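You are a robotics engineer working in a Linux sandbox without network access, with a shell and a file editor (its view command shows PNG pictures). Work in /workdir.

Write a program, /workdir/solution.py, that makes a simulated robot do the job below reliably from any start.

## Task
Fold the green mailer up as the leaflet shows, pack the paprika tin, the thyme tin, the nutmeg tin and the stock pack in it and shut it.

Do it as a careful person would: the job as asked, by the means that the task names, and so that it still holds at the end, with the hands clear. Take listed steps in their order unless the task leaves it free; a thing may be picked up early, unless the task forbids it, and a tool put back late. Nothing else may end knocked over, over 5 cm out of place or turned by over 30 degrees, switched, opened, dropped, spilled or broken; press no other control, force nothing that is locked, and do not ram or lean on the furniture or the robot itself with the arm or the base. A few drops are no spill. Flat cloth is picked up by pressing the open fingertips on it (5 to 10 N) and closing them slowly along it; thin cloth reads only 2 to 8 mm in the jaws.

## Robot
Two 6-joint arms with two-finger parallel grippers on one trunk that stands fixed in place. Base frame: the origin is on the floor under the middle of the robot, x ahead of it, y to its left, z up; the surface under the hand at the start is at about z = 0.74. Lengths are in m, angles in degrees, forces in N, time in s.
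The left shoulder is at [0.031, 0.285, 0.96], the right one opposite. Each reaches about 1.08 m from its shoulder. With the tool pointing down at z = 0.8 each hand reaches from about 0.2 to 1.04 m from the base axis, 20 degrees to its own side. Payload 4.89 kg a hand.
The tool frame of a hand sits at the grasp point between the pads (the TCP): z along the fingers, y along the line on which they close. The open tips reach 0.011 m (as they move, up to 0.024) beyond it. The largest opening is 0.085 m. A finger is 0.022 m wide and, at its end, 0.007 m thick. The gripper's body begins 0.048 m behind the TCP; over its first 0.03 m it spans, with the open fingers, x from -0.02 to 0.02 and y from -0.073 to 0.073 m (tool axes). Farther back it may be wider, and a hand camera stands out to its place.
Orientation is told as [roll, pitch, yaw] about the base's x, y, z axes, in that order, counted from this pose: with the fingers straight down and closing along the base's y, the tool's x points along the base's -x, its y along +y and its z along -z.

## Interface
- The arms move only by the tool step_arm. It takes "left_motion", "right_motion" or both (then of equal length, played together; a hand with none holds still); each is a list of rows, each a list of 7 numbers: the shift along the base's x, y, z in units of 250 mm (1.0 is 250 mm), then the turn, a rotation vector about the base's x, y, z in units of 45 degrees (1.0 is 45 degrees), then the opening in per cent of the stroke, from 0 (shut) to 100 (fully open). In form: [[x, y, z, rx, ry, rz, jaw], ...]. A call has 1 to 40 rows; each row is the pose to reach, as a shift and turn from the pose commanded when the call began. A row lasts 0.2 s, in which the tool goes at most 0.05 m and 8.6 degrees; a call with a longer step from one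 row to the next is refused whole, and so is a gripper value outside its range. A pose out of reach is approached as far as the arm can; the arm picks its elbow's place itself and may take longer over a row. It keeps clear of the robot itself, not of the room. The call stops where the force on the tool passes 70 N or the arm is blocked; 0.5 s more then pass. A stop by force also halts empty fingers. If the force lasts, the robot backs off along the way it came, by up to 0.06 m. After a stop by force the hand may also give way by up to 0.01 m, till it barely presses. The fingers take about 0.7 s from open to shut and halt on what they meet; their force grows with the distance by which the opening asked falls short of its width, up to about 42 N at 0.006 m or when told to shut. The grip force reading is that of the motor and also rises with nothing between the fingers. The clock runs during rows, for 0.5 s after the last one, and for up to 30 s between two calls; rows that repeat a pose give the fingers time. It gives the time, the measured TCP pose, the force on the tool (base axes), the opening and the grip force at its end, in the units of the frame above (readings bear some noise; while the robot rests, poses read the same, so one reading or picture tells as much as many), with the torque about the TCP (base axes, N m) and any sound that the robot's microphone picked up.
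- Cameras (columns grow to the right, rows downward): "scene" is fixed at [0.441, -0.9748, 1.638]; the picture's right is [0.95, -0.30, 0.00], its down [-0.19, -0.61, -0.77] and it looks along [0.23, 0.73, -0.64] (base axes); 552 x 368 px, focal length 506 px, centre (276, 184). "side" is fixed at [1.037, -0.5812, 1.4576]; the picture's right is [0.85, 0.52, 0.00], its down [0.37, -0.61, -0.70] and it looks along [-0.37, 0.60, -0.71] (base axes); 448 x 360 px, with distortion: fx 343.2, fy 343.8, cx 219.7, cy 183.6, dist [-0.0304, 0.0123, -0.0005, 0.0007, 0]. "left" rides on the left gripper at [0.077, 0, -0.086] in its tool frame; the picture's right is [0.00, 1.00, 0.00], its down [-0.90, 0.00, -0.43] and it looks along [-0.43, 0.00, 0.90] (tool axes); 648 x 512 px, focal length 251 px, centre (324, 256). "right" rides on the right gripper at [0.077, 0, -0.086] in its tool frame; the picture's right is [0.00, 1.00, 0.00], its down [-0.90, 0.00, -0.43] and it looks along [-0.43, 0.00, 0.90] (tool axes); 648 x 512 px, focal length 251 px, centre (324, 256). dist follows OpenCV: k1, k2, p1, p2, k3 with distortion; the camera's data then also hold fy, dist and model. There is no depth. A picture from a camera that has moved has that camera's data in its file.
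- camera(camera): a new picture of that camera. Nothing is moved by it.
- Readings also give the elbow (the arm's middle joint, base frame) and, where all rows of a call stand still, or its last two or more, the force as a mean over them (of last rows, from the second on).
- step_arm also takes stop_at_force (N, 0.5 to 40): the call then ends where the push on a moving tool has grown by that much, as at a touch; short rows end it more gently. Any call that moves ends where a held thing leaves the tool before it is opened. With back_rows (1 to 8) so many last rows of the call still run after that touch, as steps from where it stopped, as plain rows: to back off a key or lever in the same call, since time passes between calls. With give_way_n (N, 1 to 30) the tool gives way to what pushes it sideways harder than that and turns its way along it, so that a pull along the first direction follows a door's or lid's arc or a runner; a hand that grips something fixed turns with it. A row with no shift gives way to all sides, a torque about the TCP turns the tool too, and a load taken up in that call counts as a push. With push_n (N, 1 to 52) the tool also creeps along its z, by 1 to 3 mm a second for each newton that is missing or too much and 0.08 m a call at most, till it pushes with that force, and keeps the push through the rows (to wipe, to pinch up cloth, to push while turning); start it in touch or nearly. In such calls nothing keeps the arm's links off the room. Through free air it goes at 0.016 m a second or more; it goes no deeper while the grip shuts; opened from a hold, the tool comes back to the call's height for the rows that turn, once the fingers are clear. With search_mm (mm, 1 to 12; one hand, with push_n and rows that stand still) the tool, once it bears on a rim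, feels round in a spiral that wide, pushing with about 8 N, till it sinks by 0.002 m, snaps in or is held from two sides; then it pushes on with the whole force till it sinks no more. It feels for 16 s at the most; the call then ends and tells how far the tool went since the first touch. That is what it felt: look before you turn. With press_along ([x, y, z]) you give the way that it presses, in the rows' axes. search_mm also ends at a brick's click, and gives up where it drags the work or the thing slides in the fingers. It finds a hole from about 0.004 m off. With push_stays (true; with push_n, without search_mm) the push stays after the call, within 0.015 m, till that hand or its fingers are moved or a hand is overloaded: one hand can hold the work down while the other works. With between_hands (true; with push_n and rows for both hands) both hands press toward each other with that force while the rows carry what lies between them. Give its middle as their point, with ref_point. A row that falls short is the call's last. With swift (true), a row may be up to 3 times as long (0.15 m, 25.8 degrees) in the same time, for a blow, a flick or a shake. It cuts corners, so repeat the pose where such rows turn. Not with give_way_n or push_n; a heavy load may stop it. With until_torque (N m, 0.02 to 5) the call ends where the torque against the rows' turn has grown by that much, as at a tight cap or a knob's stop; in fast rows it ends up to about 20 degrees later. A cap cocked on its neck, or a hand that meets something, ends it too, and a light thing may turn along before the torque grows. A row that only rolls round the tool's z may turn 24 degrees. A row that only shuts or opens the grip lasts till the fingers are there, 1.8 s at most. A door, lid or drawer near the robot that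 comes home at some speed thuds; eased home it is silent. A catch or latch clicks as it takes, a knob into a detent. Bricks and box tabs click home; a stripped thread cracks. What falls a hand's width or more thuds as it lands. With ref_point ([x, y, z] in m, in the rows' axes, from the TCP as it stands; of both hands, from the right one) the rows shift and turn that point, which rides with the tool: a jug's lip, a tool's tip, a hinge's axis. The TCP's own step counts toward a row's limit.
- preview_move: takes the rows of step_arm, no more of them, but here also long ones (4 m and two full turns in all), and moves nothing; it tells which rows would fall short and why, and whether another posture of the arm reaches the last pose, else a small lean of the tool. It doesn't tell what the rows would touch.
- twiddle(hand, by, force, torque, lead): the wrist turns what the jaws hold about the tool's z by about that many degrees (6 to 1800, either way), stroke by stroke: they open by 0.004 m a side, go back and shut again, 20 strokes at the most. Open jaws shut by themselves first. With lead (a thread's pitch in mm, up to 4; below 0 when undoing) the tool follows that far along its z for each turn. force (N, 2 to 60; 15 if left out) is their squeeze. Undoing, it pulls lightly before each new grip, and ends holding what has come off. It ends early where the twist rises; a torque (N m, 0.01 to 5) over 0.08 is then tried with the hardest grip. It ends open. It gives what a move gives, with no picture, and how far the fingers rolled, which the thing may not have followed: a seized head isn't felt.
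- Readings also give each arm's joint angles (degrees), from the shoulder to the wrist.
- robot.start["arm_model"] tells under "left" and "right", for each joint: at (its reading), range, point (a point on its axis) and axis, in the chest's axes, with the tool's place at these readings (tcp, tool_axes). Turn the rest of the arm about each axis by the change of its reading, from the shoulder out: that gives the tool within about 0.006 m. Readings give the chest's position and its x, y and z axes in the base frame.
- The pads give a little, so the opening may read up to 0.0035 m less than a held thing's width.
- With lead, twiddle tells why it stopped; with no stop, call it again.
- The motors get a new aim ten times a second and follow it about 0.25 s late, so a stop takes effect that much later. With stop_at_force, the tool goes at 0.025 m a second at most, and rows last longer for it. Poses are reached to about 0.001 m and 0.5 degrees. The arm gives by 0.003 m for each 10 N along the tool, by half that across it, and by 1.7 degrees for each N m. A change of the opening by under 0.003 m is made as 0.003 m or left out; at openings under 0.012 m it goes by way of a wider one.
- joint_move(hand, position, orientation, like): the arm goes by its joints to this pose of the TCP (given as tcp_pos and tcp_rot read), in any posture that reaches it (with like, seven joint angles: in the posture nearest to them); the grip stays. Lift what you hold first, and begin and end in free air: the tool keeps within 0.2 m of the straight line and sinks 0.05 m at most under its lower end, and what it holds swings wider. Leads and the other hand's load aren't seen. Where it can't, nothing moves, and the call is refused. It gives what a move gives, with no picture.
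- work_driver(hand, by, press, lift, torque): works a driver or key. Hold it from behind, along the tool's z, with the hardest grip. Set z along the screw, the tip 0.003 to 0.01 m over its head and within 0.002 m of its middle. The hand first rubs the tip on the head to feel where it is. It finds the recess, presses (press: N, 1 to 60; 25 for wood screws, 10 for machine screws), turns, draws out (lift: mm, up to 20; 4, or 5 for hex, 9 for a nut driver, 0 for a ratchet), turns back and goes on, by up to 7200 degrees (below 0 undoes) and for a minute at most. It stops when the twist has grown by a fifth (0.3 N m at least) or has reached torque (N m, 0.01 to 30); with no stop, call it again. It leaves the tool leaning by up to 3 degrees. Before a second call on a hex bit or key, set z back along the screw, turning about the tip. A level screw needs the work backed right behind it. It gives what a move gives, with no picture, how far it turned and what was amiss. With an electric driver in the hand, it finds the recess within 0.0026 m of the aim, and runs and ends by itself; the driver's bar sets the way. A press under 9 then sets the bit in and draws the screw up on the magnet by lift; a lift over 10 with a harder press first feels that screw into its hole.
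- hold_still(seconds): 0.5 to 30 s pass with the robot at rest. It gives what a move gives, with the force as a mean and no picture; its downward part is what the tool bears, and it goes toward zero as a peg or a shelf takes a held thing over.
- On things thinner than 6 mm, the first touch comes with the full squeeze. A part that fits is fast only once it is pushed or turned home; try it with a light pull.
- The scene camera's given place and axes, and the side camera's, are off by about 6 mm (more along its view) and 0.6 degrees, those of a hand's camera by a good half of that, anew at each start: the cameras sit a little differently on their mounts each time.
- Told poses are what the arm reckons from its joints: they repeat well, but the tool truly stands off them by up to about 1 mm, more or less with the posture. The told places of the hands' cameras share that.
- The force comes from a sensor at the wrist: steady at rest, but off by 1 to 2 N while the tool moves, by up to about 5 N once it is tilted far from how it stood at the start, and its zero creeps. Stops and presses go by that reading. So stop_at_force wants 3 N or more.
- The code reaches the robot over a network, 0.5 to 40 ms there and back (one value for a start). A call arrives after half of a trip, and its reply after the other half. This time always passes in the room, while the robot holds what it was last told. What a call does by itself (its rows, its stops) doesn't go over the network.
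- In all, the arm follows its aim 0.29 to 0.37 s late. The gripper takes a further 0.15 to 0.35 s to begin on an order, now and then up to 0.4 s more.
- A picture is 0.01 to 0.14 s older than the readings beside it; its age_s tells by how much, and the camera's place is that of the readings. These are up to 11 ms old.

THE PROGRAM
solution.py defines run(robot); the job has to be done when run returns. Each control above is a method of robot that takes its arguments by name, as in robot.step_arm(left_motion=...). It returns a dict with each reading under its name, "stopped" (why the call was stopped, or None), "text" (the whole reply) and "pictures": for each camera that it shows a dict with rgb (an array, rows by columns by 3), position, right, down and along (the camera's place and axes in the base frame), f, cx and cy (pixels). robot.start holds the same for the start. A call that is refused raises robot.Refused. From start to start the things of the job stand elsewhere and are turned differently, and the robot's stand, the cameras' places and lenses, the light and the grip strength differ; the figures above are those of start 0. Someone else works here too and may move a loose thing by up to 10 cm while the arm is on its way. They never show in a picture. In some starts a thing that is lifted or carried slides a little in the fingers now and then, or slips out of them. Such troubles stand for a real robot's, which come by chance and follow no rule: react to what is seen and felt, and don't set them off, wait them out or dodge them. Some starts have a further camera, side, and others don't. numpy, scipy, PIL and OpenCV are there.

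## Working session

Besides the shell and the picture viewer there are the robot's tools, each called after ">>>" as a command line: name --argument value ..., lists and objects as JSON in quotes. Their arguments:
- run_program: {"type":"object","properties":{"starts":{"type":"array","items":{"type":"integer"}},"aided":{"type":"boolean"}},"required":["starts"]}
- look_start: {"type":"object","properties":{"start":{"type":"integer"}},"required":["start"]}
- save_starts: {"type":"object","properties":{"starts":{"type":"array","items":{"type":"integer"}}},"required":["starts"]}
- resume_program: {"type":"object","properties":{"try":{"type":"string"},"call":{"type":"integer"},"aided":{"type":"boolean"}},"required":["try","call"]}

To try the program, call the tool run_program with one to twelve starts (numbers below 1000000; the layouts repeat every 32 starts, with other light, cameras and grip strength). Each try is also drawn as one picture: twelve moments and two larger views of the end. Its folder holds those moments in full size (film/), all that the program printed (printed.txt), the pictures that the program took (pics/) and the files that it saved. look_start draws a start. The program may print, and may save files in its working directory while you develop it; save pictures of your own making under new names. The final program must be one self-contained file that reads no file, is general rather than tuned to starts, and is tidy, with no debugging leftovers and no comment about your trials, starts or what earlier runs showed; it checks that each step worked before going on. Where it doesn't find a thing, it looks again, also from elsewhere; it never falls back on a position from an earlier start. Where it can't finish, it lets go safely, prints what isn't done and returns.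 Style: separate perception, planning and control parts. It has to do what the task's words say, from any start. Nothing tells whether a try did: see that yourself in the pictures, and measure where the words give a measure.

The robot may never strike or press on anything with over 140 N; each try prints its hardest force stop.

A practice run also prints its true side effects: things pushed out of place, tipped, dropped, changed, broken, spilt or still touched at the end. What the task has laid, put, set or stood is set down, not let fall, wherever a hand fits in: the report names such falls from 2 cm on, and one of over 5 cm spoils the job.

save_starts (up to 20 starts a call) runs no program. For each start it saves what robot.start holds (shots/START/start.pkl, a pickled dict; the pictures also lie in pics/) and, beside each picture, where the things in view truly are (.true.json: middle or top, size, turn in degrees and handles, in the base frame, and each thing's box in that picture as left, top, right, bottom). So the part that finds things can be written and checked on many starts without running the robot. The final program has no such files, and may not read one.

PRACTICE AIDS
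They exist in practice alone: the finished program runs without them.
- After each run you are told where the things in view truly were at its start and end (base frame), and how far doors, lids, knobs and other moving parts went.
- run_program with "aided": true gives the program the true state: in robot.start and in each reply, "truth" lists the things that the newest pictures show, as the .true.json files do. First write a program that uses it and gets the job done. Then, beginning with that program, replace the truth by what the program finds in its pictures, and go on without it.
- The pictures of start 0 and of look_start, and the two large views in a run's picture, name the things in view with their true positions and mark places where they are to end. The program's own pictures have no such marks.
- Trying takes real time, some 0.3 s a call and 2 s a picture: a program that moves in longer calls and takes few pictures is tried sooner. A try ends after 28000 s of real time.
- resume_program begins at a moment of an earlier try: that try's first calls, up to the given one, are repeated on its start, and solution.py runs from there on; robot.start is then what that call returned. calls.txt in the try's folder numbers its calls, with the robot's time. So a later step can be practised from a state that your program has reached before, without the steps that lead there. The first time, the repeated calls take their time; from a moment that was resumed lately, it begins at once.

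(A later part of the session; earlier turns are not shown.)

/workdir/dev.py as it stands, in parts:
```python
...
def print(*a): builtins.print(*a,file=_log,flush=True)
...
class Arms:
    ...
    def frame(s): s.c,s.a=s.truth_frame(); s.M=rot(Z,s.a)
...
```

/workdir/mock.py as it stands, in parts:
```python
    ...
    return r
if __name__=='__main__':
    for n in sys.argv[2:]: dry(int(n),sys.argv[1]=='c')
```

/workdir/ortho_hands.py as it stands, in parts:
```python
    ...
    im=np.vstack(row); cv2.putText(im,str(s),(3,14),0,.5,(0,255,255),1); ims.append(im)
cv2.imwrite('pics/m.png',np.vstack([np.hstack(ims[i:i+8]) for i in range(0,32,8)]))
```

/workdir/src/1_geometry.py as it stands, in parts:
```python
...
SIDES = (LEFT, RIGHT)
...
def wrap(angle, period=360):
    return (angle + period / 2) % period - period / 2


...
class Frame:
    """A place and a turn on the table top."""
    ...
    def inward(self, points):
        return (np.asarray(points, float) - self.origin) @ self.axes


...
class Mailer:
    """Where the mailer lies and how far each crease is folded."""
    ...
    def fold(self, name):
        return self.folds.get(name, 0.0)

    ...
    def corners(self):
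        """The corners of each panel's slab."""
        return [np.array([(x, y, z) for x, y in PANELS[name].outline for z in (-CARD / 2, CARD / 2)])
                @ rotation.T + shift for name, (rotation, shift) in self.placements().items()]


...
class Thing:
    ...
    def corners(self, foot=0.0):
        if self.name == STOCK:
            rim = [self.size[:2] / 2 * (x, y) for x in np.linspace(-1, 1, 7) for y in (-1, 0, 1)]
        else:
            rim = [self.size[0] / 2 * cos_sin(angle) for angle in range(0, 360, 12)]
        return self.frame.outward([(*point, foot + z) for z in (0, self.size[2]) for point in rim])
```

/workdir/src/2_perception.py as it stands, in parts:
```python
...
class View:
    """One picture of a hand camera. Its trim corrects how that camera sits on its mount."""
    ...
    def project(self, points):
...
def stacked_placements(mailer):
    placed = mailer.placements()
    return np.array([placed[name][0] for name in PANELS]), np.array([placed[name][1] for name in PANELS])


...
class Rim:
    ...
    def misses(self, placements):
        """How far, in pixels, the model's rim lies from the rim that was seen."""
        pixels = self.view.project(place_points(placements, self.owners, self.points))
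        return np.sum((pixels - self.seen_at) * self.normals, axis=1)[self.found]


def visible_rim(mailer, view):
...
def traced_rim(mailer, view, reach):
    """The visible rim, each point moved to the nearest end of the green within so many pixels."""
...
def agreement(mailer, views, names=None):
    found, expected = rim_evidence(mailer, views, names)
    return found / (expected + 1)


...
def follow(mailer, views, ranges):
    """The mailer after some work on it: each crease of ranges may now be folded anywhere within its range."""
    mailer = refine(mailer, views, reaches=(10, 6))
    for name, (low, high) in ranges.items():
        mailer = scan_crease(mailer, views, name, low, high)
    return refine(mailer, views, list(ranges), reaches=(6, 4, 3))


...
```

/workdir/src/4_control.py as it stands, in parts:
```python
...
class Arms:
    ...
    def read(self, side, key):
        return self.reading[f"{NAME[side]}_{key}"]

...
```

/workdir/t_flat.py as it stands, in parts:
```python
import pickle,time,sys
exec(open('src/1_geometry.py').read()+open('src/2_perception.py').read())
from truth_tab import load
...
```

```bash
cd /workdir && cat steps.py | sed -n '1,200p' | grep -n "def " ; sed -n '/def side/,/def carry/p' steps.py | cut -c1-260
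```

```text
1:def hold(A,h,pt,R,w,f,high=80,low=13):
3:def back(A):
11:    def out(a,r,x,spin,lx,ly):
13:    def lid(a): return out(a,194,66,np.interp(a,[15,90],[-90,0]),np.interp(a,[15,90],[70,50]),np.interp(a,[15,100],[0,5]))
25:def front(A):
28:    def out(a,r=50,x=55):
38:def side_hold(A,s,f=35):
40:def ear(A,s,e,top=153,z=20,dwell=5):
42:    def at(a,r=40,z=z):
54:def side(A,s):
56:    def low(a,r=76):
63:    def B(p,lean): return A.P((s*p[0],0,p[1]),ori(0,s*lean,0),0,TIPC)
64:    def up(a,r): c,sn=cs(a); return V(103.3+r*c+8*sn,1.5+r*sn-8*c)
65:    def over(a,r=21): c,sn=cs(a); return V(103.3-r*sn+8*c,59.6+r*c+8*sn)
73:def roll(A,s,y=0):
75:    def VP(o,i,w=None):
85:def seat(A,s):
90:def roll2(A,s,y=0):
92:    def VP(o,i,w=None):
95:    def LP(i,lean,short=0):
106:def carry(A,goal):
114:def pack(A,name,at,tilt,push=None):
121:    def at_(x,y,z,R=R): p=A.P((x,y,z),R,wd); return p[0],p[1],None
130:def top_hold(A,s,f=30):
133:def let_go(A,s):
135:def tuck(A,top=105,dwell=4):
137:    def at(g,w,x=58,r=30):
146:def wing(A,s,z=110,r=38,top=19,dwell=5):
148:    def at(x,y,w=50): return A.P((s*x,y+w/2,z),R,w)     # (x, y): the front pad's tip edge
150:    def arc(a):
158:def shut(A,s):
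160:    def VP(f,b,x=0):
162:    def lid(a,u): c,sn=cs(a); return H0+u*V(-c,sn)+1.5*V(sn,c)
163:    def tk(a,g,r): c,sn=cs(a); c2,s2=cs(a-g); return H0+114.5*V(-c,sn)+r*V(-c2,s2)+1.5*V(s2,c2)
164:    def free(b,lean=0): c,sn=cs(lean); return VP(b+85*V(-c,sn),b)
def side_hold(A,s,f=35):
    h=HAND[-s]; A.frame(); hold(A,h,(-s*75,-8),ori(0,0,0),85,f,90,low=11)
def ear(A,s,e,top=153,z=20,dwell=5):
    h=HAND[s]
    def at(a,r=40,z=z):
        c,sn=cs(a); d=V(c,sn); n=V(sn,-c); q=V(100,-61)+r*d+(1.5+7*abs(n[0])+11*abs(n[1]))*n
        R=ori(0,s*np.interp(a,[70,120],[50,15]),np.interp(a,[25,60],[0,-22])) if e>0 else ori(0,s*np.interp(a,[30,120],[35,15]),0)
        return A.P((s*q[0],-e*q[1],z),R,0,(0,0,-4))
    R=ori(0,s*(50 if e>0 else 35),0)
    A.go(h,A.P((s*190,e*20,50),R,0),A.P((s*190,e*95,35),R,0),A.P((s*150,e*95,z),R,0))
    A.go(h,*[at(a) for a in range(-20,101,20)],v=25); A.show('ear 100')
    A.go(h,*[at(a) for a in np.linspace(100,top,5)[1:]],v=15); A.show('ear top')
    A.wait(dwell); A.show('dwell')
    A.go(h,*[at(a) for a in (135,115,95,75,60)]); A.show('ear back')
    A.shift(h,(s*30,0,10)); A.show('free',h)
TIPC=(0,0,-5.5)
def side(A,s):
    h=HAND[s]; A.frame(); R=ori(0,s*10,-35)
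    def low(a,r=76):
        c,sn=cs(a); k=np.interp(a,[0,45,80],[14,16,11]); return A.P((s*(103.3+r*c+k*sn),-58,1.5+r*sn-k*c),R,0,TIPC)
    A.go(h,A.P((s*180,-100,60),R,0),A.P((s*180,-95,-22),R,0,TIPC),A.P((s*180,-58,-22),R,0,TIPC)); A.show('under')
    A.go(h,low(0),low(10),low(20),v=8); A.show('20',h)
    A.go(h,low(35),low(50),v=14); A.show('50',h)
    A.go(h,low(65),low(80),v=14); A.show('80',h); A.wait(1)
    A.go(h,low(60),low(40),low(25),v=25); A.show('down')
    def B(p,lean): return A.P((s*p[0],0,p[1]),ori(0,s*lean,0),0,TIPC)
    def up(a,r): c,sn=cs(a); return V(103.3+r*c+8*sn,1.5+r*sn-8*c)
    def over(a,r=21): c,sn=cs(a); return V(103.3-r*sn+8*c,59.6+r*c+8*sn)
    A.go(h,A.P((s*240,-70,35),ori(0,s*20,-15),0),B((245,45),62),B((195,45),62)); A.show('behind',h)
    A.go(h,*[B(up(a,r),62) for a,r in ((42,76),(55,77),(68,78),(80,79),(90,79))],v=16); A.show('upright',h)
    A.go(h,*[B(over(a),l) for a,l in ((20,57),(40,50))],v=6); A.show('over',h)
    A.go(h,*[B(over(a),l) for a,l in ((60,42),(80,35))],v=6); A.show('over',h)
    A.go(h,*[B(over(a,23),l) for a,l in ((95,30),(105,28))],v=6); A.show('over',h)
    A.wait(2)
    A.go(h,B((88,80),35),B((115,84),48),B((150,72),58),B((195,45),65),v=25); A.show('released',h)
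def roll(A,s,y=0):
    h=HAND[s]
    def VP(o,i,w=None):
        d=V(*i)-V(*o); g=np.linalg.norm(d); w=g if w is None else w
        return A.P((s*(o[0]+i[0])/2,y,(o[1]+i[1])/2),ori(0,s*np.degrees(np.arctan2(d[1],-d[0])),0),w)
    A.go(h,*[VP((200,22),(181,66))]*4); A.show('ready')
    for o,i in (((160,22),(138,74)),((135,23),(106,82)),((113,24),(74,78))):
        A.go(h,VP(o,i),v=10); A.show('in %d'%i[0])
    for o,i in (((105.5,24),(56,62)),((105,24),(54.8,44.7)),((105,24),(62,31.3)),((105,24),(68,26)),((105,25),(76,26)),((105,26),(83,27)),((105,27),(89,27.5))):
        A.go(h,VP(o,i),VP(o,i),v=10); A.show('pinch %d'%i[0])
    A.go(h,*[VP((105,27.5),(95,27.5),0)]*3); A.show('shut')
    A.jaw(h,35); A.show('open'); A.shift(h,(0,0,70)); A.show('up',h)
def seat(A,s):
    h=HAND[s]; R=ori(0,s*10,0)
    A.go(h,A.P((s*100,0,80),ori(0,0,0),35),A.P((s*99,0,80),R,0),A.P((s*99,0,78),R,0),A.P((s*99,0,68),R,0))
    A.go(h,A.P((s*99,0,50),R,0),v=3,stop_at_force=18); A.show('seat')
    A.go(h,A.P((s*99,0,100),R,0)); A.show('up')
def roll2(A,s,y=0):
    h=HAND[s]
    def VP(o,i,w=None):
        d=V(*i)-V(*o); g=np.linalg.norm(d); w=g if w is None else w
        return A.P((s*(o[0]+i[0])/2,y,(o[1]+i[1])/2),ori(0,s*np.degrees(np.arctan2(d[1],-d[0])),0),w)
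    def LP(i,lean,short=0):
        c,sn=cs(lean); g=(105-i[0]+max(0,-sn)*37.5)/c; p,R,w=VP((i[0]+g*c,i[1]-g*sn),i); return p,R,max(0,w-short)
    A.go(h,*[VP((200,22),(181,66))]*4); A.show('ready')
    for o,i in (((160,22),(138,74)),((135,23),(106,82)),((113,24),(74,78)),((105.5,24),(54,62))):
        A.go(h,VP(o,i),v=10); A.show('in %d'%i[0])
    for i,l in (((50,42),20),((57,27),5),((66,18),-7),((74,14),-13),((79,14),-13)):
        A.go(h,LP(i,l),LP(i,l),v=10); A.show('pinch %d'%i[0])
    for i,l in (((82,15),-10),((85,17),-6),((89,19),-2),((93,20),2),((95,21),5)):
        A.go(h,LP(i,l,4),LP(i,l,4),v=10,wv=2); A.show('roll %d'%i[0])
    A.go(h,*[VP((105,21),(95,21),0)]*3); A.show('shut')
    A.jaw(h,35); A.show('open'); A.shift(h,(0,0,70)); A.show('up',h)
def carry(A,goal):
```

```bash
cd /workdir && for r in 035 036 037; do echo "--- $r"; cat runs/${r}_*/log.txt | cut -c1-190 | head -60; done
```

```text
--- 035
   (left the tool)
#9 moved t262 l(-190,-89,75) F(-1,-0,-2) w0 r(98,-32,24) F(1,-4,19) w9 | M(-2,-32) -0.0 BW=88 FW=88 LFE=90? RBE=90 RFE=90 RIW=100 ROW=90 RWT=80
#10 under t266 l(-179,-54,-26) F(-0,-1,-3) w0 r(100,1,23) F(-1,4,11) w9 | M(0,1) -0.2 
#12 20 t268 l(-179,-55,9) F(-1,-2,-4) w0 r(100,1,23) F(-0,3,13) w10 | M(0,2) -0.8 tilt1 LOW=13
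#14 50 t269 l(-163,-55,46) F(-1,-1,-5) w0 r(100,1,23) F(1,-2,19) w10 | M(0,3) -1.0 tilt1 LOW=42 LWT=2
#16 80 t271 l(-127,-55,71) F(-2,-2,-4) w0 r(101,1,23) F(-0,3,12) w10 | M(1,2) -0.6 tilt1 LOW=76
#18 down t274 l(-178,-54,16) F(-1,-1,-2) w0 r(101,2,22) F(-1,3,11) w10 | M(1,2) -0.2 LOW=37
#20 behind t277 l(-190,0,42) F(-3,-1,-4) w0 r(101,2,22) F(-0,-5,15) w9 | M(1,1) 0.0 
#22 upright t279 l(-106,1,78) F(-3,-0,-4) w0 r(102,1,22) F(-0,3,10) w9 | M(1,1) 0.0 tilt1 LBE=89 LOW=88
#24 over t281 l(-94,0,78) F(-6,-1,-2) w0 r(102,1,21) F(3,-4,20) w9 | M(2,1) -0.2 LIW=10 LOW=90 LWT=19
#26 over t282 l(-82,0,69) F(-5,-0,0) w0 r(102,1,21) F(4,-3,17) w9 | M(3,1) -0.2 LIW=8 LWT=63
#28 over t284 l(-76,1,59) F(-2,-0,1) w0 r(102,1,21) F(2,1,12) w9 | M(2,1) -0.2 LWT=97
#31 released t288 l(-190,0,43) F(-2,-1,-3) w0 r(101,1,20) F(1,-1,13) w9 | M(1,1) -0.1 LIW=2 LOW=50 LWT=53
#32 ready t290 l(-191,-0,44) F(-2,-0,-4) w48 r(101,1,20) F(-0,-2,14) w9 | M(1,1) 0.0 
#33 in 138 t292 l(-149,1,47) F(-2,-1,-4) w52 r(101,1,20) F(1,-2,12) w9 | M(1,1) -0.2 
#34 in 108 t294 l(-122,1,50) F(-3,-1,-3) w61 r(101,1,20) F(1,-5,19) w9 | M(1,1) -0.2 LOW=67 LWT=61
#35 in 82 t296 l(-98,0,49) F(-3,-0,-3) w58 r(101,1,20) F(-0,2,11) w9 | M(1,1) 0.0 LOW=82 LWT=70
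#36 pinch 0 t298 l(-87,1,44) F(-3,-0,-2) w53 r(101,1,19) F(1,2,12) w9 | M(1,1) -0.2 LIW=5 LOW=90 LWT=81
#37 pinch 20 t299 l(-87,0,38) F(-1,0,-1) w47 r(101,1,19) F(-1,2,11) w9 | M(1,1) 0.0 LIW=7 LWT=98
#38 pinch 40 t300 l(-88,0,33) F(-0,-2,2) w39 r(101,1,19) F(0,-2,18) w9 | M(1,1) -0.2 LIW=24 LWT=100
#39 pinch 55 t301 l(-90,0,28) F(2,-2,1) w32 r(101,1,19) F(-1,-0,16) w9 | M(1,1) -0.2 LIW=42
#40 pinch 70 t303 l(-94,0,25) F(2,-1,1) w23 r(100,1,18) F(-2,3,13) w9 | M(1,1) 0.0 LIW=59
#41 pinch 82 t304 l(-95,0,26) F(6,-2,5) w21 r(100,1,18) F(-0,-1,14) w9 | M(0,0) 0.0 LIW=62 LWT=98
#42 shut t305 l(-96,0,26) F(9,-5,12) w20 r(99,1,18) F(-3,1,16) w9 | M(-1,0) 0.0 
#43 open t307 l(-96,0,27) F(1,-1,-1) w36 r(100,1,18) F(-4,2,12) w9 | M(-1,1) 0.0 LIW=56 LOW=89 LWT=94
#45 up t308 l(-101,-0,92) F(0,-0,-1) w36 r(100,1,18) F(-1,-3,15) w9 | M(0,0) 0.2 LFE=89 LIW=34 LOW=52? LWT=58
   stopped: stopped in row 6 (left hand): the force on the tool passed its limit at 70 N (the readings are from after the stop); the commanded pose is now the mea
#47 seat t312 l(-100,1,60) F(1,-1,2) w0 r(102,1,18) F(-1,1,-1) w9 | M(1,1) -0.1 LIW=43 LWT=84
   (left the tool)
#49 up t314 l(-99,-1,100) F(-1,-1,-2) w0 r(102,1,18) F(-0,0,-1) w9 | M(2,1) -0.1 LIW=34 LWT=58
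#56 end t320 l(-200,0,150) F(-0,-0,-2) w85 r(200,-0,150) F(-1,1,-2) w85 | M(1,1) -0.2 LOW=41
wall 158.47833728790283
--- 036
#1 ready t290 l(-191,-0,44) F(-2,-0,-3) w48 r(100,1,20) F(-0,-0,12) w9 | M(0,0) -0.0 BW=88 FW=88? LBE=90 LIW=2 LOW=50 LWT=53 RFE=90 RIW=100 ROW=90 RWT=81
#2 in 138 t292 l(-150,0,48) F(-3,-1,-4) w56 r(100,0,20) F(-1,1,11) w9 | M(0,0) -0.0 LFE=90
#3 in 106 t293 l(-121,0,52) F(-3,-1,-3) w66 r(100,1,20) F(-1,-2,13) w9 | M(0,0) -0.0 LOW=67 LWT=60
#4 in 74 t294 l(-94,0,51) F(-2,0,-3) w66 r(100,1,20) F(-0,-1,13) w9 | M(0,0) -0.0 LOW=85 LWT=66
#5 pinch 56 t296 l(-81,0,43) F(-1,0,-3) w63 r(100,1,20) F(1,-2,14) w9 | M(0,0) -0.0 LIW=5 LOW=90 LWT=83
#6 pinch 54 t298 l(-80,-0,35) F(0,-1,-1) w55 r(100,0,19) F(0,-3,17) w9 | M(0,0) -0.0 LIW=9 LWT=99
#7 pinch 62 t299 l(-84,0,29) F(0,-1,2) w44 r(100,0,19) F(-1,1,15) w9 | M(0,0) -0.0 LIW=28
#8 pinch 68 t301 l(-87,0,26) F(1,-0,1) w38 r(99,1,19) F(0,-0,17) w9 | M(0,0) 0.2 LIW=39
#9 pinch 76 t302 l(-91,-0,25) F(2,-1,-1) w29 r(99,1,19) F(-1,2,12) w9 | M(-1,0) 0.2 LIW=49
   (left the tool)
#11 pinch 83 t304 l(-94,-0,27) F(-0,-0,-1) w22 r(100,0,19) F(0,-3,16) w9 | M(-0,-1) 0.2 LIW=59
#12 pinch 89 t306 l(-96,-0,27) F(2,0,-2) w20 r(100,0,18) F(-0,-1,17) w9 | M(-1,-1) 0.2 LIW=67 LWT=94
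#13 shut t307 l(-97,-1,28) F(6,1,-0) w20 r(98,0,18) F(-3,-2,15) w9 | M(-2,-1) 0.2 
#14 open t310 l(-97,-1,30) F(1,-0,0) w35 r(99,-0,18) F(-1,-1,16) w9 | M(-1,-1) -0.0 LIW=64 LOW=88 LWT=86
#16 up t311 l(-100,-0,99) F(0,-0,-1) w35 r(100,0,18) F(-1,1,12) w9 | M(-0,-1) 0.3 LFE=89 LIW=39 LOW=52? LWT=58 RBE=90
   (left the tool)
#19 seat t315 l(-99,2,61) F(-1,-0,2) w0 r(100,1,17) F(1,-4,15) w9 | M(0,0) 0.0 LBE=87 LFE=87 LIW=52 LWT=74
#20 up t316 l(-99,-1,98) F(0,-0,-2) w0 r(100,0,17) F(-1,3,9) w9 | M(-0,-1) 0.3 LIW=39 LWT=58
#27 end t323 l(-200,-1,149) F(-1,0,-2) w85 r(200,0,150) F(-0,0,-1) w85 | M(-1,0) -0.0 LOW=41
wall 78.20673370361328
--- 037
#1 ready t290 l(-192,0,44) F(-2,-0,-4) w48 r(100,1,20) F(-0,-2,16) w9 | M(0,0) 0.0 BW=88 FW=88 LIW=2 LOW=50 LWT=53 RFE=90 RIW=100 ROW=90 RWT=81
#2 in 138 t292 l(-149,-0,48) F(-3,-1,-4) w56 r(100,1,20) F(-1,2,15) w9 | M(0,0) -0.0 LBE=90 LFE=90
#3 in 106 t293 l(-121,0,52) F(-3,-0,-4) w66 r(100,0,20) F(0,-1,17) w9 | M(0,0) 0.2 LOW=67 LWT=60
#4 in 74 t294 l(-94,0,51) F(-3,-0,-3) w66 r(100,0,20) F(-0,-5,19) w9 | M(-0,-1) 0.2 LOW=85 LWT=65
#5 in 54 t296 l(-81,0,44) F(-2,-1,-2) w66 r(100,0,19) F(0,-3,17) w9 | M(0,0) 0.2 LIW=5 LOW=90 LWT=82
#6 pinch 50 t297 l(-78,0,32) F(1,-1,-1) w59 r(100,0,19) F(-1,-1,16) w9 | M(0,0) 0.2 LIW=11 LWT=99
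#7 pinch 57 t298 l(-81,0,25) F(0,-0,1) w47 r(100,0,19) F(2,-1,14) w9 | M(0,0) 0.2 LIW=30
#8 pinch 66 t300 l(-88,0,22) F(2,-1,1) w44 r(100,0,19) F(1,0,17) w9 | M(0,0) 0.2 LIW=44
#9 pinch 74 t301 l(-94,0,19) F(2,-0,1) w40 r(100,1,19) F(-0,-2,16) w9 | M(-1,0) 0.2 LIW=54
#10 pinch 79 t302 l(-96,0,18) F(4,0,0) w36 r(99,1,19) F(-2,4,11) w9 | M(-1,-1) 0.2 LIW=59
   (left the tool)
#12 roll 82 t306 l(-97,-0,17) F(-3,-1,0) w26 r(100,0,19) F(1,0,13) w9 | M(0,0) 0.2 LIW=102 LWT=71
#13 roll 85 t307 l(-97,-0,18) F(-2,-0,-1) w20 r(101,0,19) F(2,1,14) w9 | M(0,0) 0.2 
#14 roll 89 t308 l(-98,1,19) F(-5,-0,-1) w12 r(101,0,19) F(3,1,15) w9 | M(1,-0) -0.0 LIW=107 LWT=69
#15 roll 93 t310 l(-99,-0,20) F(-1,-0,-2) w10 r(101,0,19) F(3,-2,17) w9 | M(1,-0) 0.2 LIW=110
#16 roll 95 t312 l(-100,0,19) F(2,-1,-4) w11 r(99,1,18) F(-1,-3,20) w9 | M(-1,0) -0.0 LIW=112
#17 shut t313 l(-100,0,21) F(-1,-1,-3) w9 r(100,0,18) F(0,2,9) w9 | M(-1,0) -0.0 tilt1 LIW=108 LWT=73
#18 open t314 l(-99,1,22) F(0,-1,-1) w35 r(100,1,18) F(-2,3,8) w9 | M(0,0) 0.2 LIW=103 LWT=76
#20 up t316 l(-100,0,92) F(-0,-1,-1) w35 r(100,1,18) F(0,-3,15) w9 | M(0,0) -0.0 RBE=90
   >> heard: click, click ['heard']
#22 seat t319 l(-99,1,62) F(-0,-0,-1) w0 r(100,0,18) F(-1,-2,16) w9 | M(-0,-1) 0.2 LIW=94 LWT=85
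#23 up t320 l(-99,-0,100) F(0,-1,-2) w0 r(100,0,18) F(0,0,15) w9 | M(-0,-1) 0.2 
#30 end t327 l(-199,0,149) F(-1,-0,-3) w85 r(201,0,150) F(-0,-0,-2) w85 | M(0,0) -0.0 
wall 82.31703782081604
```

```bash
cd /workdir && for r in 027; do echo "--- $r"; cat runs/${r}_*/log.txt | cut -c1-190 | head -50; done; cat model.py | head -80
```

```text
--- 027
#3 table t166 l(-76,-8,3) F(-2,-5,35) w86 r(194,0,3) F(-1,2,1) w85 | M(0,0) -0.0 BW=81? FW=85 LFE=-10 RBE=87 RFE=89
0.40560927086769594
#4 edge t168 l(-76,-8,3) F(-2,-5,35) w86 r(181,0,3) F(6,1,0) w85 | M(0,0) -0.0 BW=81? FW=85 LFE=-10 RBE=87 RFE=89
#5 curl t170 l(-76,-8,3) F(-2,-5,35) w86 r(177,0,29) F(5,0,-0) w86 | M(0,0) -0.0 BW=81? FW=85 LFE=-10 RBE=87 RFE=89 RIW=8 ROW=3 RWT=8
#6 curl t172 l(-76,-8,3) F(-2,-5,34) w86 r(139,0,78) F(2,1,-1) w85 | M(0,0) -0.0 BW=81? FW=85? LFE=-10 RBE=87 RFE=89 RIW=16 ROW=4 RWT=55
#7 E t175 l(-76,-8,3) F(-2,-5,34) w86 r(38,-0,91) F(2,0,-1) w86 | M(0,0) -0.0 BW=81? FW=85? LFE=-10 RBE=110 RFE=89 RIW=12 ROW=88 RWT=83
#10 released t181 l(-76,-7,3) F(-2,-5,34) w86 r(190,1,75) F(1,-1,-6) w85 | M(0,0) 0.2 BW=81 FW=85 LFE=-10 RBE=87 RFE=89? RIW=4 ROW=46 RWT=45
#11 ready t182 l(-76,-7,3) F(-2,-5,35) w86 r(179,-0,56) F(1,-1,-5) w65 | M(0,0) 0.2 BW=81? FW=85 LFE=-10 RBE=87 RFE=89 RIW=4 ROW=46 RWT=45
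#12 in 130 t183 l(-76,-7,3) F(-2,-5,35) w86 r(142,-0,55) F(2,-1,-6) w65 | M(0,0) 0.2 BW=81? FW=85 LFE=-10 RBE=87 RFE=89 RIW=4 ROW=53 RWT=48
#13 in 105 t185 l(-76,-7,3) F(-2,-5,34) w86 r(120,0,55) F(2,0,-5) w68 | M(0,0) 0.2 BW=81? FW=85 LFE=-10 RBE=87 RFE=89 RIW=5 ROW=66 RWT=56
#14 in 84 t186 l(-76,-7,3) F(-2,-4,34) w86 r(102,-0,52) F(1,-0,-4) w66 | M(0,0) 0.2 BW=81? FW=85 LFE=-10 RBE=87 RFE=89 RIW=7 ROW=76 RWT=64
#15 in 68 t188 l(-76,-7,3) F(-2,-5,34) w86 r(89,1,46) F(1,-1,-3) w59 | M(0,0) 0.2 BW=81? FW=85 LFE=-10 RBE=88 RFE=89 RIW=9 ROW=85 RWT=76
#16 pinch 0 t190 l(-76,-7,3) F(-2,-5,34) w86 r(84,-0,43) F(1,1,-2) w56 | M(0,0) 0.2 BW=81? FW=85 LFE=-10 RBE=97 RFE=90 RIW=12 ROW=90 RWT=78
#17 pinch 20 t191 l(-76,-7,3) F(-2,-4,34) w86 r(85,0,38) F(0,1,1) w49 | M(0,0) 0.2 BW=81? FW=85 LFE=-10 RBE=97 RFE=90 RIW=32 ROW=90 RWT=76
#18 pinch 40 t192 l(-76,-7,3) F(-2,-4,35) w86 r(87,0,33) F(-0,1,1) w39 | M(0,0) 0.2 BW=81? FW=85 LFE=-10 RBE=93 RFE=90 RIW=52 ROW=90 RWT=76
#20 pinch 55 t193 l(-76,-7,3) F(-2,-5,35) w86 r(91,0,29) F(-2,-0,1) w31 | M(0,0) 0.2 BW=81? FW=85 LFE=-10 RBE=89 RFE=89 RIW=67 ROW=88 RWT=78
#21 pinch 70 t195 l(-76,-7,3) F(-2,-5,34) w86 r(94,-0,26) F(-4,1,-1) w22 | M(0,0) 0.2 BW=81? FW=85 LFE=-10 RBE=89 RFE=89 RIW=81 ROW=89 RWT=78
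   (left the tool)
#23 pinch 82 t198 l(-76,-7,3) F(-2,-4,34) w86 r(97,-0,25) F(-3,-0,-1) w15 | M(0,1) 0.2 BW=81? FW=85 LFE=-10 RBE=89 RFE=89 RIW=95 ROW=89 RWT=76
#25 shut t200 l(-76,-7,3) F(-2,-4,34) w86 r(100,-0,26) F(-1,0,2) w9 | M(0,1) 0.2 BW=81? FW=85 LFE=-10 RBE=90 RFE=90 RIW=110 ROW=90 RWT=70
pper_force: 25.1
right_joint angles: [18.3, 37.0, 0.0, 96.0, 133.1, 89.9, 16.5]
right_elbow: [0.3012, -0.333, 1.299]
right joints allow a turn about the tool's z of: [150.0, -190.0]
chest position: [-0.0007, -0.0001, 0.96]
chest axes: [[1.0, 0.0, 0.0009], [0.0, 1.0, 0.0001], [-0.0009, -0.0001, 1.0]]
#26 open t201 l(-76,-7,2) F(-2,-4,34) w86 r(100,-0,26) F(-1,1,-0) w35 | M(0,1) 0.2 BW=81? FW=85 LFE=-10 RBE=90 RFE=90 RIW=108 ROW=90 RWT=70
#29 up t202 l(-76,-7,2) F(-2,-4,35) w86 r(100,-0,96) F(-1,0,-1) w35 | M(0,1) 0.2 BW=81? FW=85? LFE=-10 RBE=90 RFE=90 RIW=108 ROW=90 RWT=70
wall 74.320561170578
"""Offline geometry (mm): gripper, arm, mailer."""
import numpy as np, cv2, pickle
from scipy.spatial.transform import Rotation as Rot
from scipy.spatial import ConvexHull
from scipy.optimize import least_squares
def V(*a): return np.array(a,float)
def rot(ax,deg): return Rot.from_rotvec(np.array(ax,float)/np.linalg.norm(ax)*np.radians(deg)).as_matrix()
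def prism(yz,hx): return np.array([[s*hx,y,z] for y,z in yz for s in(-1,1)],float)
def link(a,b,r,hx):
    t=np.radians(np.arange(0,360,45)); c=np.stack([np.cos(t),np.sin(t)],1)*r
    return prism(np.vstack([c+a,c+b]),hx)
def cyl(a,b,r,n=12):
    a=V(*a);b=V(*b);d=(b-a)/np.linalg.norm(b-a);u=np.cross(d,[.3,.5,.81]);u/=np.linalg.norm(u);v=np.cross(d,u);t=np.arange(n)*2*np.pi/n
    c=r*(np.outer(np.cos(t),u)+np.outer(np.sin(t),v)); return np.vstack([c+a,c+b])
def box(c,h,R=np.eye(3)): return np.array([[x,y,z] for x in(-1,1) for y in(-1,1) for z in(-1,1)])*h@R.T+c
def tipz(w): return -77.5+np.sqrt(57.5**2-(w/2-5.7)**2)+44.3
def gripper(w):
    """convex parts in the tool frame, opening w mm"""
    P={}; t=tipz(w); g=w/2
    sp=V(13.2,-77.5); fp=V(g+7.5,t-44.3); q=np.radians(40.06)-np.arctan2(*(fp-sp))
    cp=fp+V(18,-6.5); dp=V(30.6,-83.5); de=dp+V(31.5*np.cos(q)+4.1*np.sin(q),31.5*np.sin(q)-4.1*np.cos(q))
    for s,n in((1,'+'),(-1,'-')):
        m=V(1,s,1)
        P['pad'+n]=prism([(g,t),(g+2,t),(g+5.5,t-1.6),(g+7.3,t-5),(g+7.3,t-37.5),(g,t-37.5)],11)*m
        P['back'+n]=prism([(g+5,t-5),(g+10,t-7),(g+13.5,t-12),(g+13.5,t-44),(g+2,t-44)],9)*m
        P['foll'+n]=link(fp,cp,6,9)*m
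        P['spring'+n]=link(sp,fp,6,19.5)*m
        P['coup'+n]=link(cp,de,6,13.5)*m
        P['drv'+n]=link(dp,de,6,9)*m
    P['palm']=np.vstack([prism([(-12,-65),(12,-65),(-38,-80),(38,-80),(-42,-95),(42,-95)],15),cyl((0,0,-100),(0,0,-101),37.5)])
    P['body']=cyl((0,0,-100),(0,0,-145),38)
    P['flange']=cyl((0,0,-145),(0,0,-290),42)
    Rc=rot([0,1,0],-25.5)
    P['cam']=box(V(77,0,-86)+Rc@V(0,0,-13),V(14,21,13),Rc)
    P['stalk']=cyl((30,0,-125),(80,0,-100),7)
    P['box']=box(V(-50,0,-108),V(11,18,18))
    return P
OUT={ # name: parent, hinge point, axis, outline
'base':(None,None,None,[(-103.3,-59),(103.3,-59),(103.3,59),(-103.3,59)]),
'FW':('base',(0,-59),(-1,0),[(-100,-59),(-100,-117),(100,-117),(100,-59)]),
'BW':('base',(0,59),(1,0),[(-100,59),(-100,117),(100,117),(100,59)]),
'L':('BW',(0,117),(1,0),[(-92,117),(-92,231.5),(92,231.5),(92,117)]),
'TF':('L',(0,231.5),(1,0),[(-88,231.5),(-88,266),(-83,278),(-70,284),(70,284),(83,278),(88,266),(88,231.5)])}
for s,n in((1,'R'),(-1,'L')):
    f=lambda pts,sy=1:[(s*x,sy*y) for x,y in pts]
    ear=[(100,63),(151,63),(155,67),(155,100),(132,113),(100,115)]
    OUT[n+'FE']=('FW',(s*100,0),(0,-s),f(ear,-1)); OUT[n+'BE']=('BW',(s*100,0),(0,-s),f(ear))
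    OUT[n+'OW']=('base',(s*103.3,0),(0,-s),f([(103.3,-60),(161.4,-60),(161.4,60),(103.3,60)]))
    OUT[n+'WT']=(n+'OW',(s*161.4,0),(0,-s),f([(161.4,-56),(168.1,-56),(168.1,56),(161.4,56)]))
    OUT[n+'IW']=(n+'WT',(s*168.1,0),(0,-s),f([(168.1,-56),(225.3,-53.5),(225.3,53.5),(168.1,56)]))
    OUT[n+'LW']=('L',(s*92,0),(0,-s),f([(92,120),(104,123),(114,130),(126,144),(141,168),(141,208),(92,225)]))
def poses(ang):
    T={}
    for n,(par,hp,ax,o) in OUT.items():
        if par is None: T[n]=(np.eye(3),np.zeros(3)); continue
        R=rot([*ax,0],ang.get(n,0)+1e-9); h=V(*hp,1.5); Rp,tp=T[par]; T[n]=(Rp@R,Rp@(h-R@h)+tp)
    return T
def mailer(ang):
    T=poses(ang); return {n:np.array([[x,y,z] for x,y in OUT[n][3] for z in(0,3)])@T[n][0].T+T[n][1] for n in OUT}
def gjk(A,B):
    """distance of two convex point sets (0 if they meet)"""
    v=A.mean(0)-B.mean(0); S=[]
    from scipy.optimize import nnls
    for it in range(40):
        w=A[np.argmin(A@v)]-B[np.argmax(B@v)]
        if S and v@v-v@w<1e-2*max(1,np.linalg.norm(v)): break
        S.append(w); M=np.array(S).T
        lam,_=nnls(np.vstack([M,np.full(len(S),1e4)]),V(0,0,0,1e4)); lam/=lam.sum(); v=M@lam; S=[s for s,l in zip(S,lam) if l>1e-9]
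        if v@v<1e-3: return 0.
    return float(np.linalg.norm(v))
def depth(A,B):
    D=(A[:,None]-B[None]).reshape(-1,3); return float(-ConvexHull(D).equations[:,3].max())
def near(PA,PB,lim):
    out=[]
    for a,A in PA.items():
        for b,B in PB.items():
            if (A.min(0)-B.max(0)>lim).any() or (B.min(0)-A.max(0)>lim).any(): continue
            d=gjk(A,B)
            if d==0: d=-depth(A,B)
            if d<lim: out.append((round(d,1),a,b))
```

```bash
cd /workdir && for s in 4 5; do sed -n '/=== 2/,/=== 4/p' runs/042_start$s/log.txt | grep -v "slide\|holding" | cut -c1-170; done; head -12 runs/042_start5/calls.txt | cut -c1-150; sed -n 120,125p runs/042_start5/calls.txt | cut -c1-150
```

```text
=== 2 fold up the back wall #35 t64 wall 75
   stopped #40 stopped in row 3 (right hand): the held thing left the tool; the commanded pose is now the measured one
LOOK #44 agree 0.83 at(7,547,-0.7) 0.2s err(2.4,-2.1,0.2)
LOOK #52 agree 0.85 at(13,539,0.1) 0.2s err(1.7,-1.4,0.1)
#53 lift_lid t91 l(-40,-108,14)F(0,-0,0)w0 r(115,266,39)F(2,4,2)w0 M(0,0,0.0)
#54 lift_lid t93 l(-41,-108,-4)F(-1,-0,3)w0 M(0,-2,0.0) tilt13 FW=-4
#55 lift_lid t95 r(61,267,25)F(3,3,3)w0 M(0,-2,0.0) tilt13
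#56 lift_lid t96 l(-40,-108,7)F(0,0,-0)w0 M(0,-1,0.0) tilt8
#57 lift_lid t97 l(-40,-95,45)F(0,-0,-0)w0 M(0,-1,0.0) tilt8
#61 lift_lid t108 r(63,5,186)F(2,4,1)w0 M(0,-1,0.0) BW=103 L=10
#62 lift_lid t113 r(195,233,100)F(2,3,2)w0 M(0,-1,0.2) BW=44 L=1
#63 lift_lid t115 r(220,121,139)F(2,3,2)w0 M(0,-1,0.2)
LOOK #67 agree 0.82 at(12,538,0.3) 0.8s err(1.5,-1.3,0.3) BW=44/44
#71 fold_to t131 r(195,232,102)F(3,3,2)w0 M(-1,0,0.0)
#72 fold_to t135 r(62,-34,171)F(2,3,1)w0 M(-1,0,0.0) L=7
#73 fold_to t138 r(-22,47,45)F(3,3,2)w0 M(-1,0,0.0) BW=119 L=1
#74 fold_to t139 r(-22,26,35)F(3,15,12)w0 M(0,-3,-1.0) BW=141 LBE=-7 RBE=-6
#76 fold_to t148 r(-23,81,41)F(2,2,0)w0 M(0,-4,-1.3) BW=93
#77 fold_to t151 r(229,80,120)F(2,2,0)w0 M(0,-4,-1.3)
   stopped #78 stopped in row 3 (left hand): the held thing left the tool; the commanded pose is now the measured one
LOOK #82 agree 0.80 at(13,534,-1.1) 0.6s err(1.9,-0.9,0.1) BW=83/93
=== 3 fold up the front wall #82 t157 wall 212
#86 fold_to t166 r(61,-120,-36)F(1,1,2)w0 M(0,0,0.1)
#87 fold_to t173 r(60,-45,45)F(1,-3,2)w0 M(-0,1,0.2) FW=117
#88 fold_to t174 r(61,-22,30)F(2,-10,11)w0 M(-0,2,0.6) FW=144 LFE=-19 RFE=-19
#90 fold_to t182 r(61,-81,40)F(0,2,2)w0 M(-0,2,0.6) FW=86 LFE=-12 RFE=-12
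#91 fold_to t184 r(120,-111,100)F(-0,1,2)w0 M(-0,2,0.6)
LOOK #95 agree 0.54 at(12,536,-0.3) 0.5s err(1.2,-1.3,0.4) FW=85/86 BW=93/83
LOOK #95 agree 0.31 at(13,559,-0.5) 0.6s err(1.5,22.2,0.2) FW=51/86 BW=93/83
=== 4 fold in the ears #95 t187 wall 260
=== 2 fold up the back wall #32 t56 wall 64
LOOK #40 agree 0.87 at(-23,752,-119.4) 0.2s err(-0.4,-0.4,-0.2)
LOOK #48 agree 0.10 at(-12,695,-62.5) 0.3s err(34.0,10.9,23.6)
LOOK #48 agree 0.83 at(-25,728,-85.8) 0.2s err(-0.4,-0.1,0.2)
LOOK #56 agree 0.09 at(16,686,-29.1) 0.2s err(37.1,13.6,24.6)
LOOK #56 agree 0.88 at(-18,708,-53.3) 0.2s err(-0.6,-0.4,0.4)
LOOK #64 agree 0.86 at(6,693,-12.1) 0.2s err(-0.1,-0.5,0.6)
LOOK #72 agree 0.93 at(13,691,-2.4) 0.2s err(-0.5,0.3,-0.0)
#73 lift_lid t119 l(-40,-108,14)F(1,0,0)w0 r(114,266,40)F(3,-2,3)w0 M(0,0,-0.1)
#74 lift_lid t121 l(-40,-108,-4)F(-0,0,4)w0 M(0,-3,0.1) tilt14 FW=-4
#75 lift_lid t122 r(61,265,25)F(3,-2,3)w0 M(0,-3,0.1) tilt14
#76 lift_lid t124 l(-40,-108,7)F(0,0,-0)w0 M(-1,-1,0.2) tilt8 FW=-1
#77 lift_lid t125 l(-40,-95,45)F(1,0,-0)w0 M(-1,-1,0.1) tilt8
#81 lift_lid t136 r(62,3,187)F(1,0,2)w0 M(-1,-1,0.3) BW=103 L=10
#82 lift_lid t140 r(194,233,101)F(3,-2,3)w0 M(-1,-1,0.2) BW=44 L=1
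#83 lift_lid t143 r(220,120,139)F(1,-1,2)w0 M(-1,-1,0.2)
LOOK #87 agree 0.95 at(13,690,-2.3) 0.6s err(-0.2,0.2,0.1) BW=45/44
#91 fold_to t157 r(195,233,102)F(3,-2,3)w0 M(0,0,0.3)
#92 fold_to t162 r(62,-34,170)F(3,-0,2)w0 M(0,0,0.3) L=7
#93 fold_to t164 r(-22,48,44)F(2,2,3)w0 M(0,0,0.3) BW=118 L=1
#94 fold_to t166 r(-22,27,34)F(3,11,11)w0 M(1,-4,-1.4) BW=140 LBE=-6 RBE=-6
#96 fold_to t174 r(-23,81,40)F(0,-1,1)w0 M(1,-5,-1.6) BW=93
#97 fold_to t177 r(230,80,119)F(1,-1,1)w0 M(1,-4,-1.3)
   stopped #98 stopped in row 3 (left hand): the held thing left the tool; the commanded pose is now the measured one
LOOK #102 agree 0.96 at(14,686,-3.7) 0.6s err(-0.3,0.6,0.0) BW=83/93
=== 3 fold up the front wall #102 t183 wall 256
LOOK #110 agree 0.57 at(14,691,-0.2) 0.3s err(0.3,-0.2,-0.0)
LOOK #110 agree 0.26 at(15,715,-0.6) 0.2s err(0.5,24.1,-0.4)
#114 fold_to t203 r(61,-120,-35)F(1,-1,1)w0 M(0,0,-0.1)
#115 fold_to t209 r(61,-46,45)F(0,-4,0)w0 M(1,2,0.6) FW=115
#116 fold_to t210 r(61,-22,30)F(2,-12,9)w0 M(1,3,1.2) FW=143 LFE=-16 RFE=-16
#118 fold_to t220 r(62,-81,40)F(1,-0,1)w0 M(1,3,1.2) FW=85 LFE=-10 RFE=-10
#119 fold_to t221 r(121,-110,100)F(1,-1,1)w0 M(1,3,1.2)
LOOK #123 agree 0.52 at(15,694,0.8) 0.4s err(0.2,0.6,-0.0) FW=85/85 BW=93/82
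LOOK #123 agree 0.36 at(15,718,0.4) 0.4s err(0.4,24.6,-0.5) FW=51/85 BW=93/82
=== 4 fold in the ears #123 t224 wall 319
1 3.4 s step_arm
2 3.4 s camera
3 3.4 s camera
4 7.7 s step_arm
5 7.7 s camera
6 7.8 s camera
7 20.9 s preview_move
8 22.9 s step_arm
9 22.9 s camera
10 24.3 s step_arm
11 25.9 s step_arm
12 28.2 s step_arm
120 221.9 s step_arm
121 224.0 s step_arm
122 224.0 s camera
123 224.0 s camera
124 229.4 s step_arm
125 231.2 s step_arm
```

```bash
cd /workdir && cat > pv.py <<'EOF'
# offline perception check: pv.py GLOB [draw]
import sys,glob,pickle,time
exec(open('src/1_geometry.py').read()+open('src/2_perception.py').read())
def ab(n): return ''.join(w[0] for w in n.split()).upper()
def load(f):
    d=pickle.load(open(f,'rb'))
    d['views']=[View(s,{**p,'rgb':cv2.imdecode(p['rgb'],1)},d['trims'][s].copy()) for s,p in d['pics'].items()]
    for k in('expected','truth'):
        if d.get(k): d[k]=Mailer(Frame(*d[k][:3]),dict(d[k][3]))
    return d
def draw(views,m,out='pics/m.png',sc=2,wire=False):
    ims=[]
    for v in views:
        im=cv2.resize((255*(np.clip(v.rgb,0,255)/255)**.7).astype('u1')[...,::-1],None,fx=sc,fy=sc,interpolation=cv2.INTER_CUBIC).copy()
        r0=visible_rim(m,v); r=traced_rim(m,v,2)
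        for p,f in zip(r0.seen_at,r.found): cv2.circle(im,tuple(np.round((p+.5)*sc-.5).astype(int)),1,(255,0,0) if f else (0,0,255),-1)
        P=(np.vstack([v.project(c) for c in m.corners()])*sc); lo=np.maximum(P.min(0)-20,0).astype(int); hi=(P.max(0)+20).astype(int)
        ims.append(im[lo[1]:hi[1],lo[0]:hi[0]])
    h=max(i.shape[0] for i in ims); cv2.imwrite(out,np.hstack([np.pad(i,((0,h-i.shape[0]),(0,4),(0,0))) for i in ims]))
def report(f,d,fit):
    m=d['truth']; s='%s ag %.2f (true %.2f) err(%.1f,%.1f,%.1f)'%(f[5:].replace('start','').replace('look_','')[:-4],agreement(fit,d['views']),agreement(m,d['views']),*m.frame.inward(fit.frame.origin)[:2],wrap(fit.frame.yaw-m.frame.yaw))
    print(s+''.join(' %s=%.0f/%.0f%s'%(ab(n),fit.fold(n),m.fold(n),'' if n in d['fresh'] else '?') for n in d['ranges']))
if __name__=='__main__':
    for f in sorted(glob.glob('runs/'+sys.argv[1]+'.pkl')):
        d=load(f); fit=follow(d['expected'],d['views'],d['ranges']); report(f,d,fit)
        if len(sys.argv)>2: draw(d['views'],d['truth'] if sys.argv[2]=='t' else fit)
EOF
python3 pv.py '042_*4/look_*'; python3 pv.py '042_*4/look_129' t; grep edge runs/042*/log.txt
```

```text
042_4/035 ag 0.86 (true 0.72) err(0.5,-2.1,0.3)
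042_4/044 ag 0.83 (true 0.62) err(2.4,-2.1,0.2)
042_4/052 ag 0.85 (true 0.75) err(1.7,-1.4,0.1)
042_4/067 ag 0.82 (true 0.75) err(1.5,-1.3,0.3) BW=44/44?
042_4/082 ag 0.80 (true 0.51) err(1.9,-0.9,0.1) BW=83/93?
042_4/095 ag 0.31 (true 0.68) err(1.5,22.2,0.2) FW=51/86?
042_4/112 ag 0.72 (true 0.65) err(2.3,-1.3,0.2) BW=79/80? FW=89/82? RBE=85/88? RFE=87/89
042_4/129 ag 0.69 (true 0.59) err(2.5,-0.6,0.4) BW=79/80? FW=90/82? LBE=85/88? LFE=86/89
042_4/135 ag 0.75 (true 0.61) err(2.0,-0.3,0.4)
042_4/143 ag 0.62 (true 0.54) err(1.2,-1.4,0.5)
042_4/151 ag 0.64 (true 0.55) err(1.1,-0.6,0.6)
042_4/196 ag 0.59 (true 0.55) err(0.2,-3.7,-0.2) ROW=47/50 RWT=69/39 RIW=27/69
042_4/232 ag 0.65 (true 0.63) err(1.9,-0.6,0.4) ROW=71/50 RWT=65/39 RIW=29/71
042_4/266 ag 0.41 (true 0.28) err(3.3,-0.1,0.2) ROW=52/52 RWT=-10/10 RIW=99/79
042_4/269 ag 0.29 (true 0.28) err(3.4,13.5,0.0) ROW=-113/52 RWT=56/10 RIW=36/79
042_4/272 ag 0.30 (true 0.37) err(1.5,10.9,0.3) ROW=82/52 RWT=76/10 RIW=33/79
042_4/129 ag 0.69 (true 0.59) err(2.5,-0.6,0.4) BW=79/80? FW=90/82? LBE=85/88? LFE=86/89
runs/042_start4/log.txt:edge Frame(x=np.float64(13.001461558397088), y=np.float64(458.0610898093676), yaw=np.float64(0.25)) mailer -94,625,3 trims [-0.7 -2.1 -5.2  0.2 -0.1 -0.1] [-4.7  4.2 -1.5 -0.6 -0.4 -0.1]
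runs/042_start5/log.txt:edge Frame(x=np.float64(15.0), y=np.float64(611.0), yaw=np.float64(0.0)) mailer -7,780,-164 trims [ 0.9  0.4  3.4 -0.2 -0.4 -0.2] [-4.3  0.4 -3.   0.1  0.4  0.1]
```

View /workdir/pics/m.png

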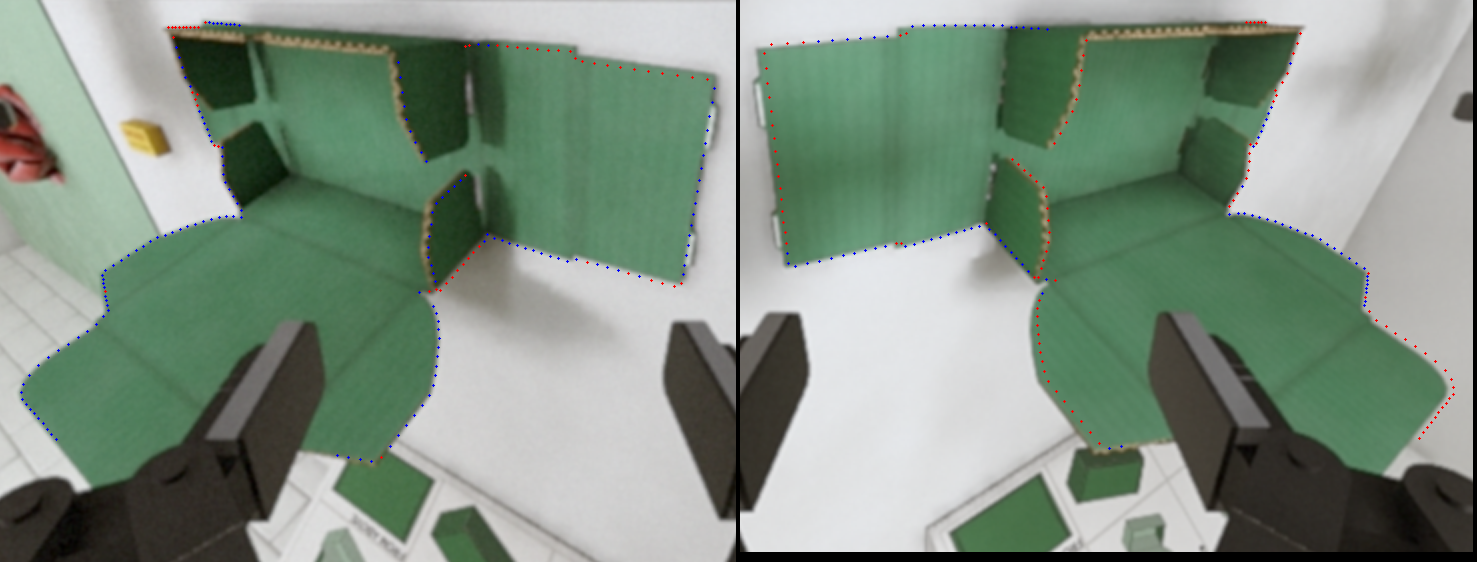

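```bash
cd /workdir && cat > cal.py <<'EOF'
from pv import *
import json,os
np.set_printoptions(precision=2,suppress=True,linewidth=200)
def joint(groups,trims,fixed=False,reaches=(6,4,3,3)):
    ms=[g[0] for g in groups]; n=len(ms)
    x0=np.concatenate([np.zeros(12)]+[[m.frame.x,m.frame.y,m.frame.yaw] for m in ms]); x=x0.copy(); x[:6]=trims[-1]; x[6:12]=trims[1]
    sp=np.concatenate([[3,3,4,.35,.35,.35]*2]+[[.2,.2,.05] if fixed else [20,20,10]]*n)
    def un(x):
        trims[-1][:]=x[:6]; trims[1][:]=x[6:12]
        return [Mailer(Frame(*x[12+3*i:15+3*i]),ms[i].folds) for i in range(n)]
    def res(x,rims): return np.concatenate([r.misses(p) for m,rs in zip(un(x),rims) for p in [stacked_placements(m)] for r in rs]+[.5*(x-x0)/sp])
    for reach in reaches:
        rims=[[traced_rim(m,v,reach) for v in g[1]] for m,g in zip(un(x),groups)]
        r=least_squares(res,x,args=(rims,),loss='cauchy',f_scale=reach/4,x_scale=sp,max_nfev=15); x=r.x
    print('  rms',np.median(abs(r.fun))*1.48,len(r.fun)); return un(x)
if __name__=='__main__':
  for run,ids in(('042_start4',(35,44,52,67)),('042_start5',(32,40,48,56,64,72,87))):
    ds=[load(f'runs/{run}/look_{i:03d}.pkl') for i in ids]
    for fixed in(True,False):
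        trims={s:ds[0]['trims'][s].copy() for s in SIDES}
        for d in ds:
            for v in d['views']: v.trim=trims[v.side]
        ms=joint([(d['truth'],d['views']) for d in ds],trims,fixed)
        print(run,fixed,trims[-1],trims[1]); print('   ',*[np.r_[d['truth'].frame.inward(m.frame.origin)[:2],wrap(m.frame.yaw-d['truth'].frame.yaw)] for d,m in zip(ds,ms)])
EOF
python3 cal.py; ls runs/042_start4/pics | head -12; cat runs/042_start4/pics/002*.json 2>/dev/null | head -40 | tr -d '\n ' | cut -c1-700
```

```text
  rms 0.3478444412135462 2046
042_start4 True [ 1.21 -0.25 -3.86  0.18  0.19 -0.29] [-0.6   1.53 -3.89 -0.07 -0.08 -0.01]
    [-0.15 -0.07  0.09] [ 0.62 -0.6  -0.11] [ 0.23  0.2  -0.09] [-0.29  0.07  0.03]
  rms 0.3409966366693449 2047
042_start4 False [ 1.94  4.27 -1.29  0.16  0.21 -0.32] [-0.66  5.5  -1.11 -0.04 -0.06 -0.05]
    [-0.29  5.03  0.05] [ 0.22  4.42 -0.15] [-0.1   5.23 -0.14] [-0.66  5.1  -0.01]
  rms 0.34809603558625307 3551
042_start5 True [ 0.23  0.38  4.12 -0.16 -0.29 -0.26] [-3.68 -0.47 -4.33  0.17  0.41  0.12]
    [0.11 0.27 0.16] [-0.59  0.12 -0.23] [-0.16 -0.02  0.  ] [-0.32 -0.15  0.21] [ 0.1  -0.22  0.08] [-0.17  0.09 -0.19] [ 0.13 -0.3  -0.03]
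  rms 0.34120647736927334 3554
042_start5 False [ 6.09  5.9   3.07 -0.07 -0.37 -0.15] [1.32 3.01 2.39 0.08 0.33 0.22]
    [ 5.61 -6.81  0.33] [-1.7  -8.69 -0.07] [-5.88 -6.77  0.16] [-8.75 -2.76  0.37] [-7.89  3.43  0.25] [-7.4   5.14 -0.04] [-7.05  4.74  0.13]
000_left.json
000_left.png
000_right.json
000_right.png
000_scene.json
000_scene.png
000_side.json
000_side.png
002_left.json
002_left.png
003_right.json
003_right.png
{"position":[0.7294,0.3077,1.1081],"right":[1.0,0.0002,-0.0001],"down":[0.0001,-0.9956,0.0942],"along":[-0.0,-0.0942,-0.9956],"f":251.0,"cx":324.0,"cy":256.0,"age_s":0.049}
```

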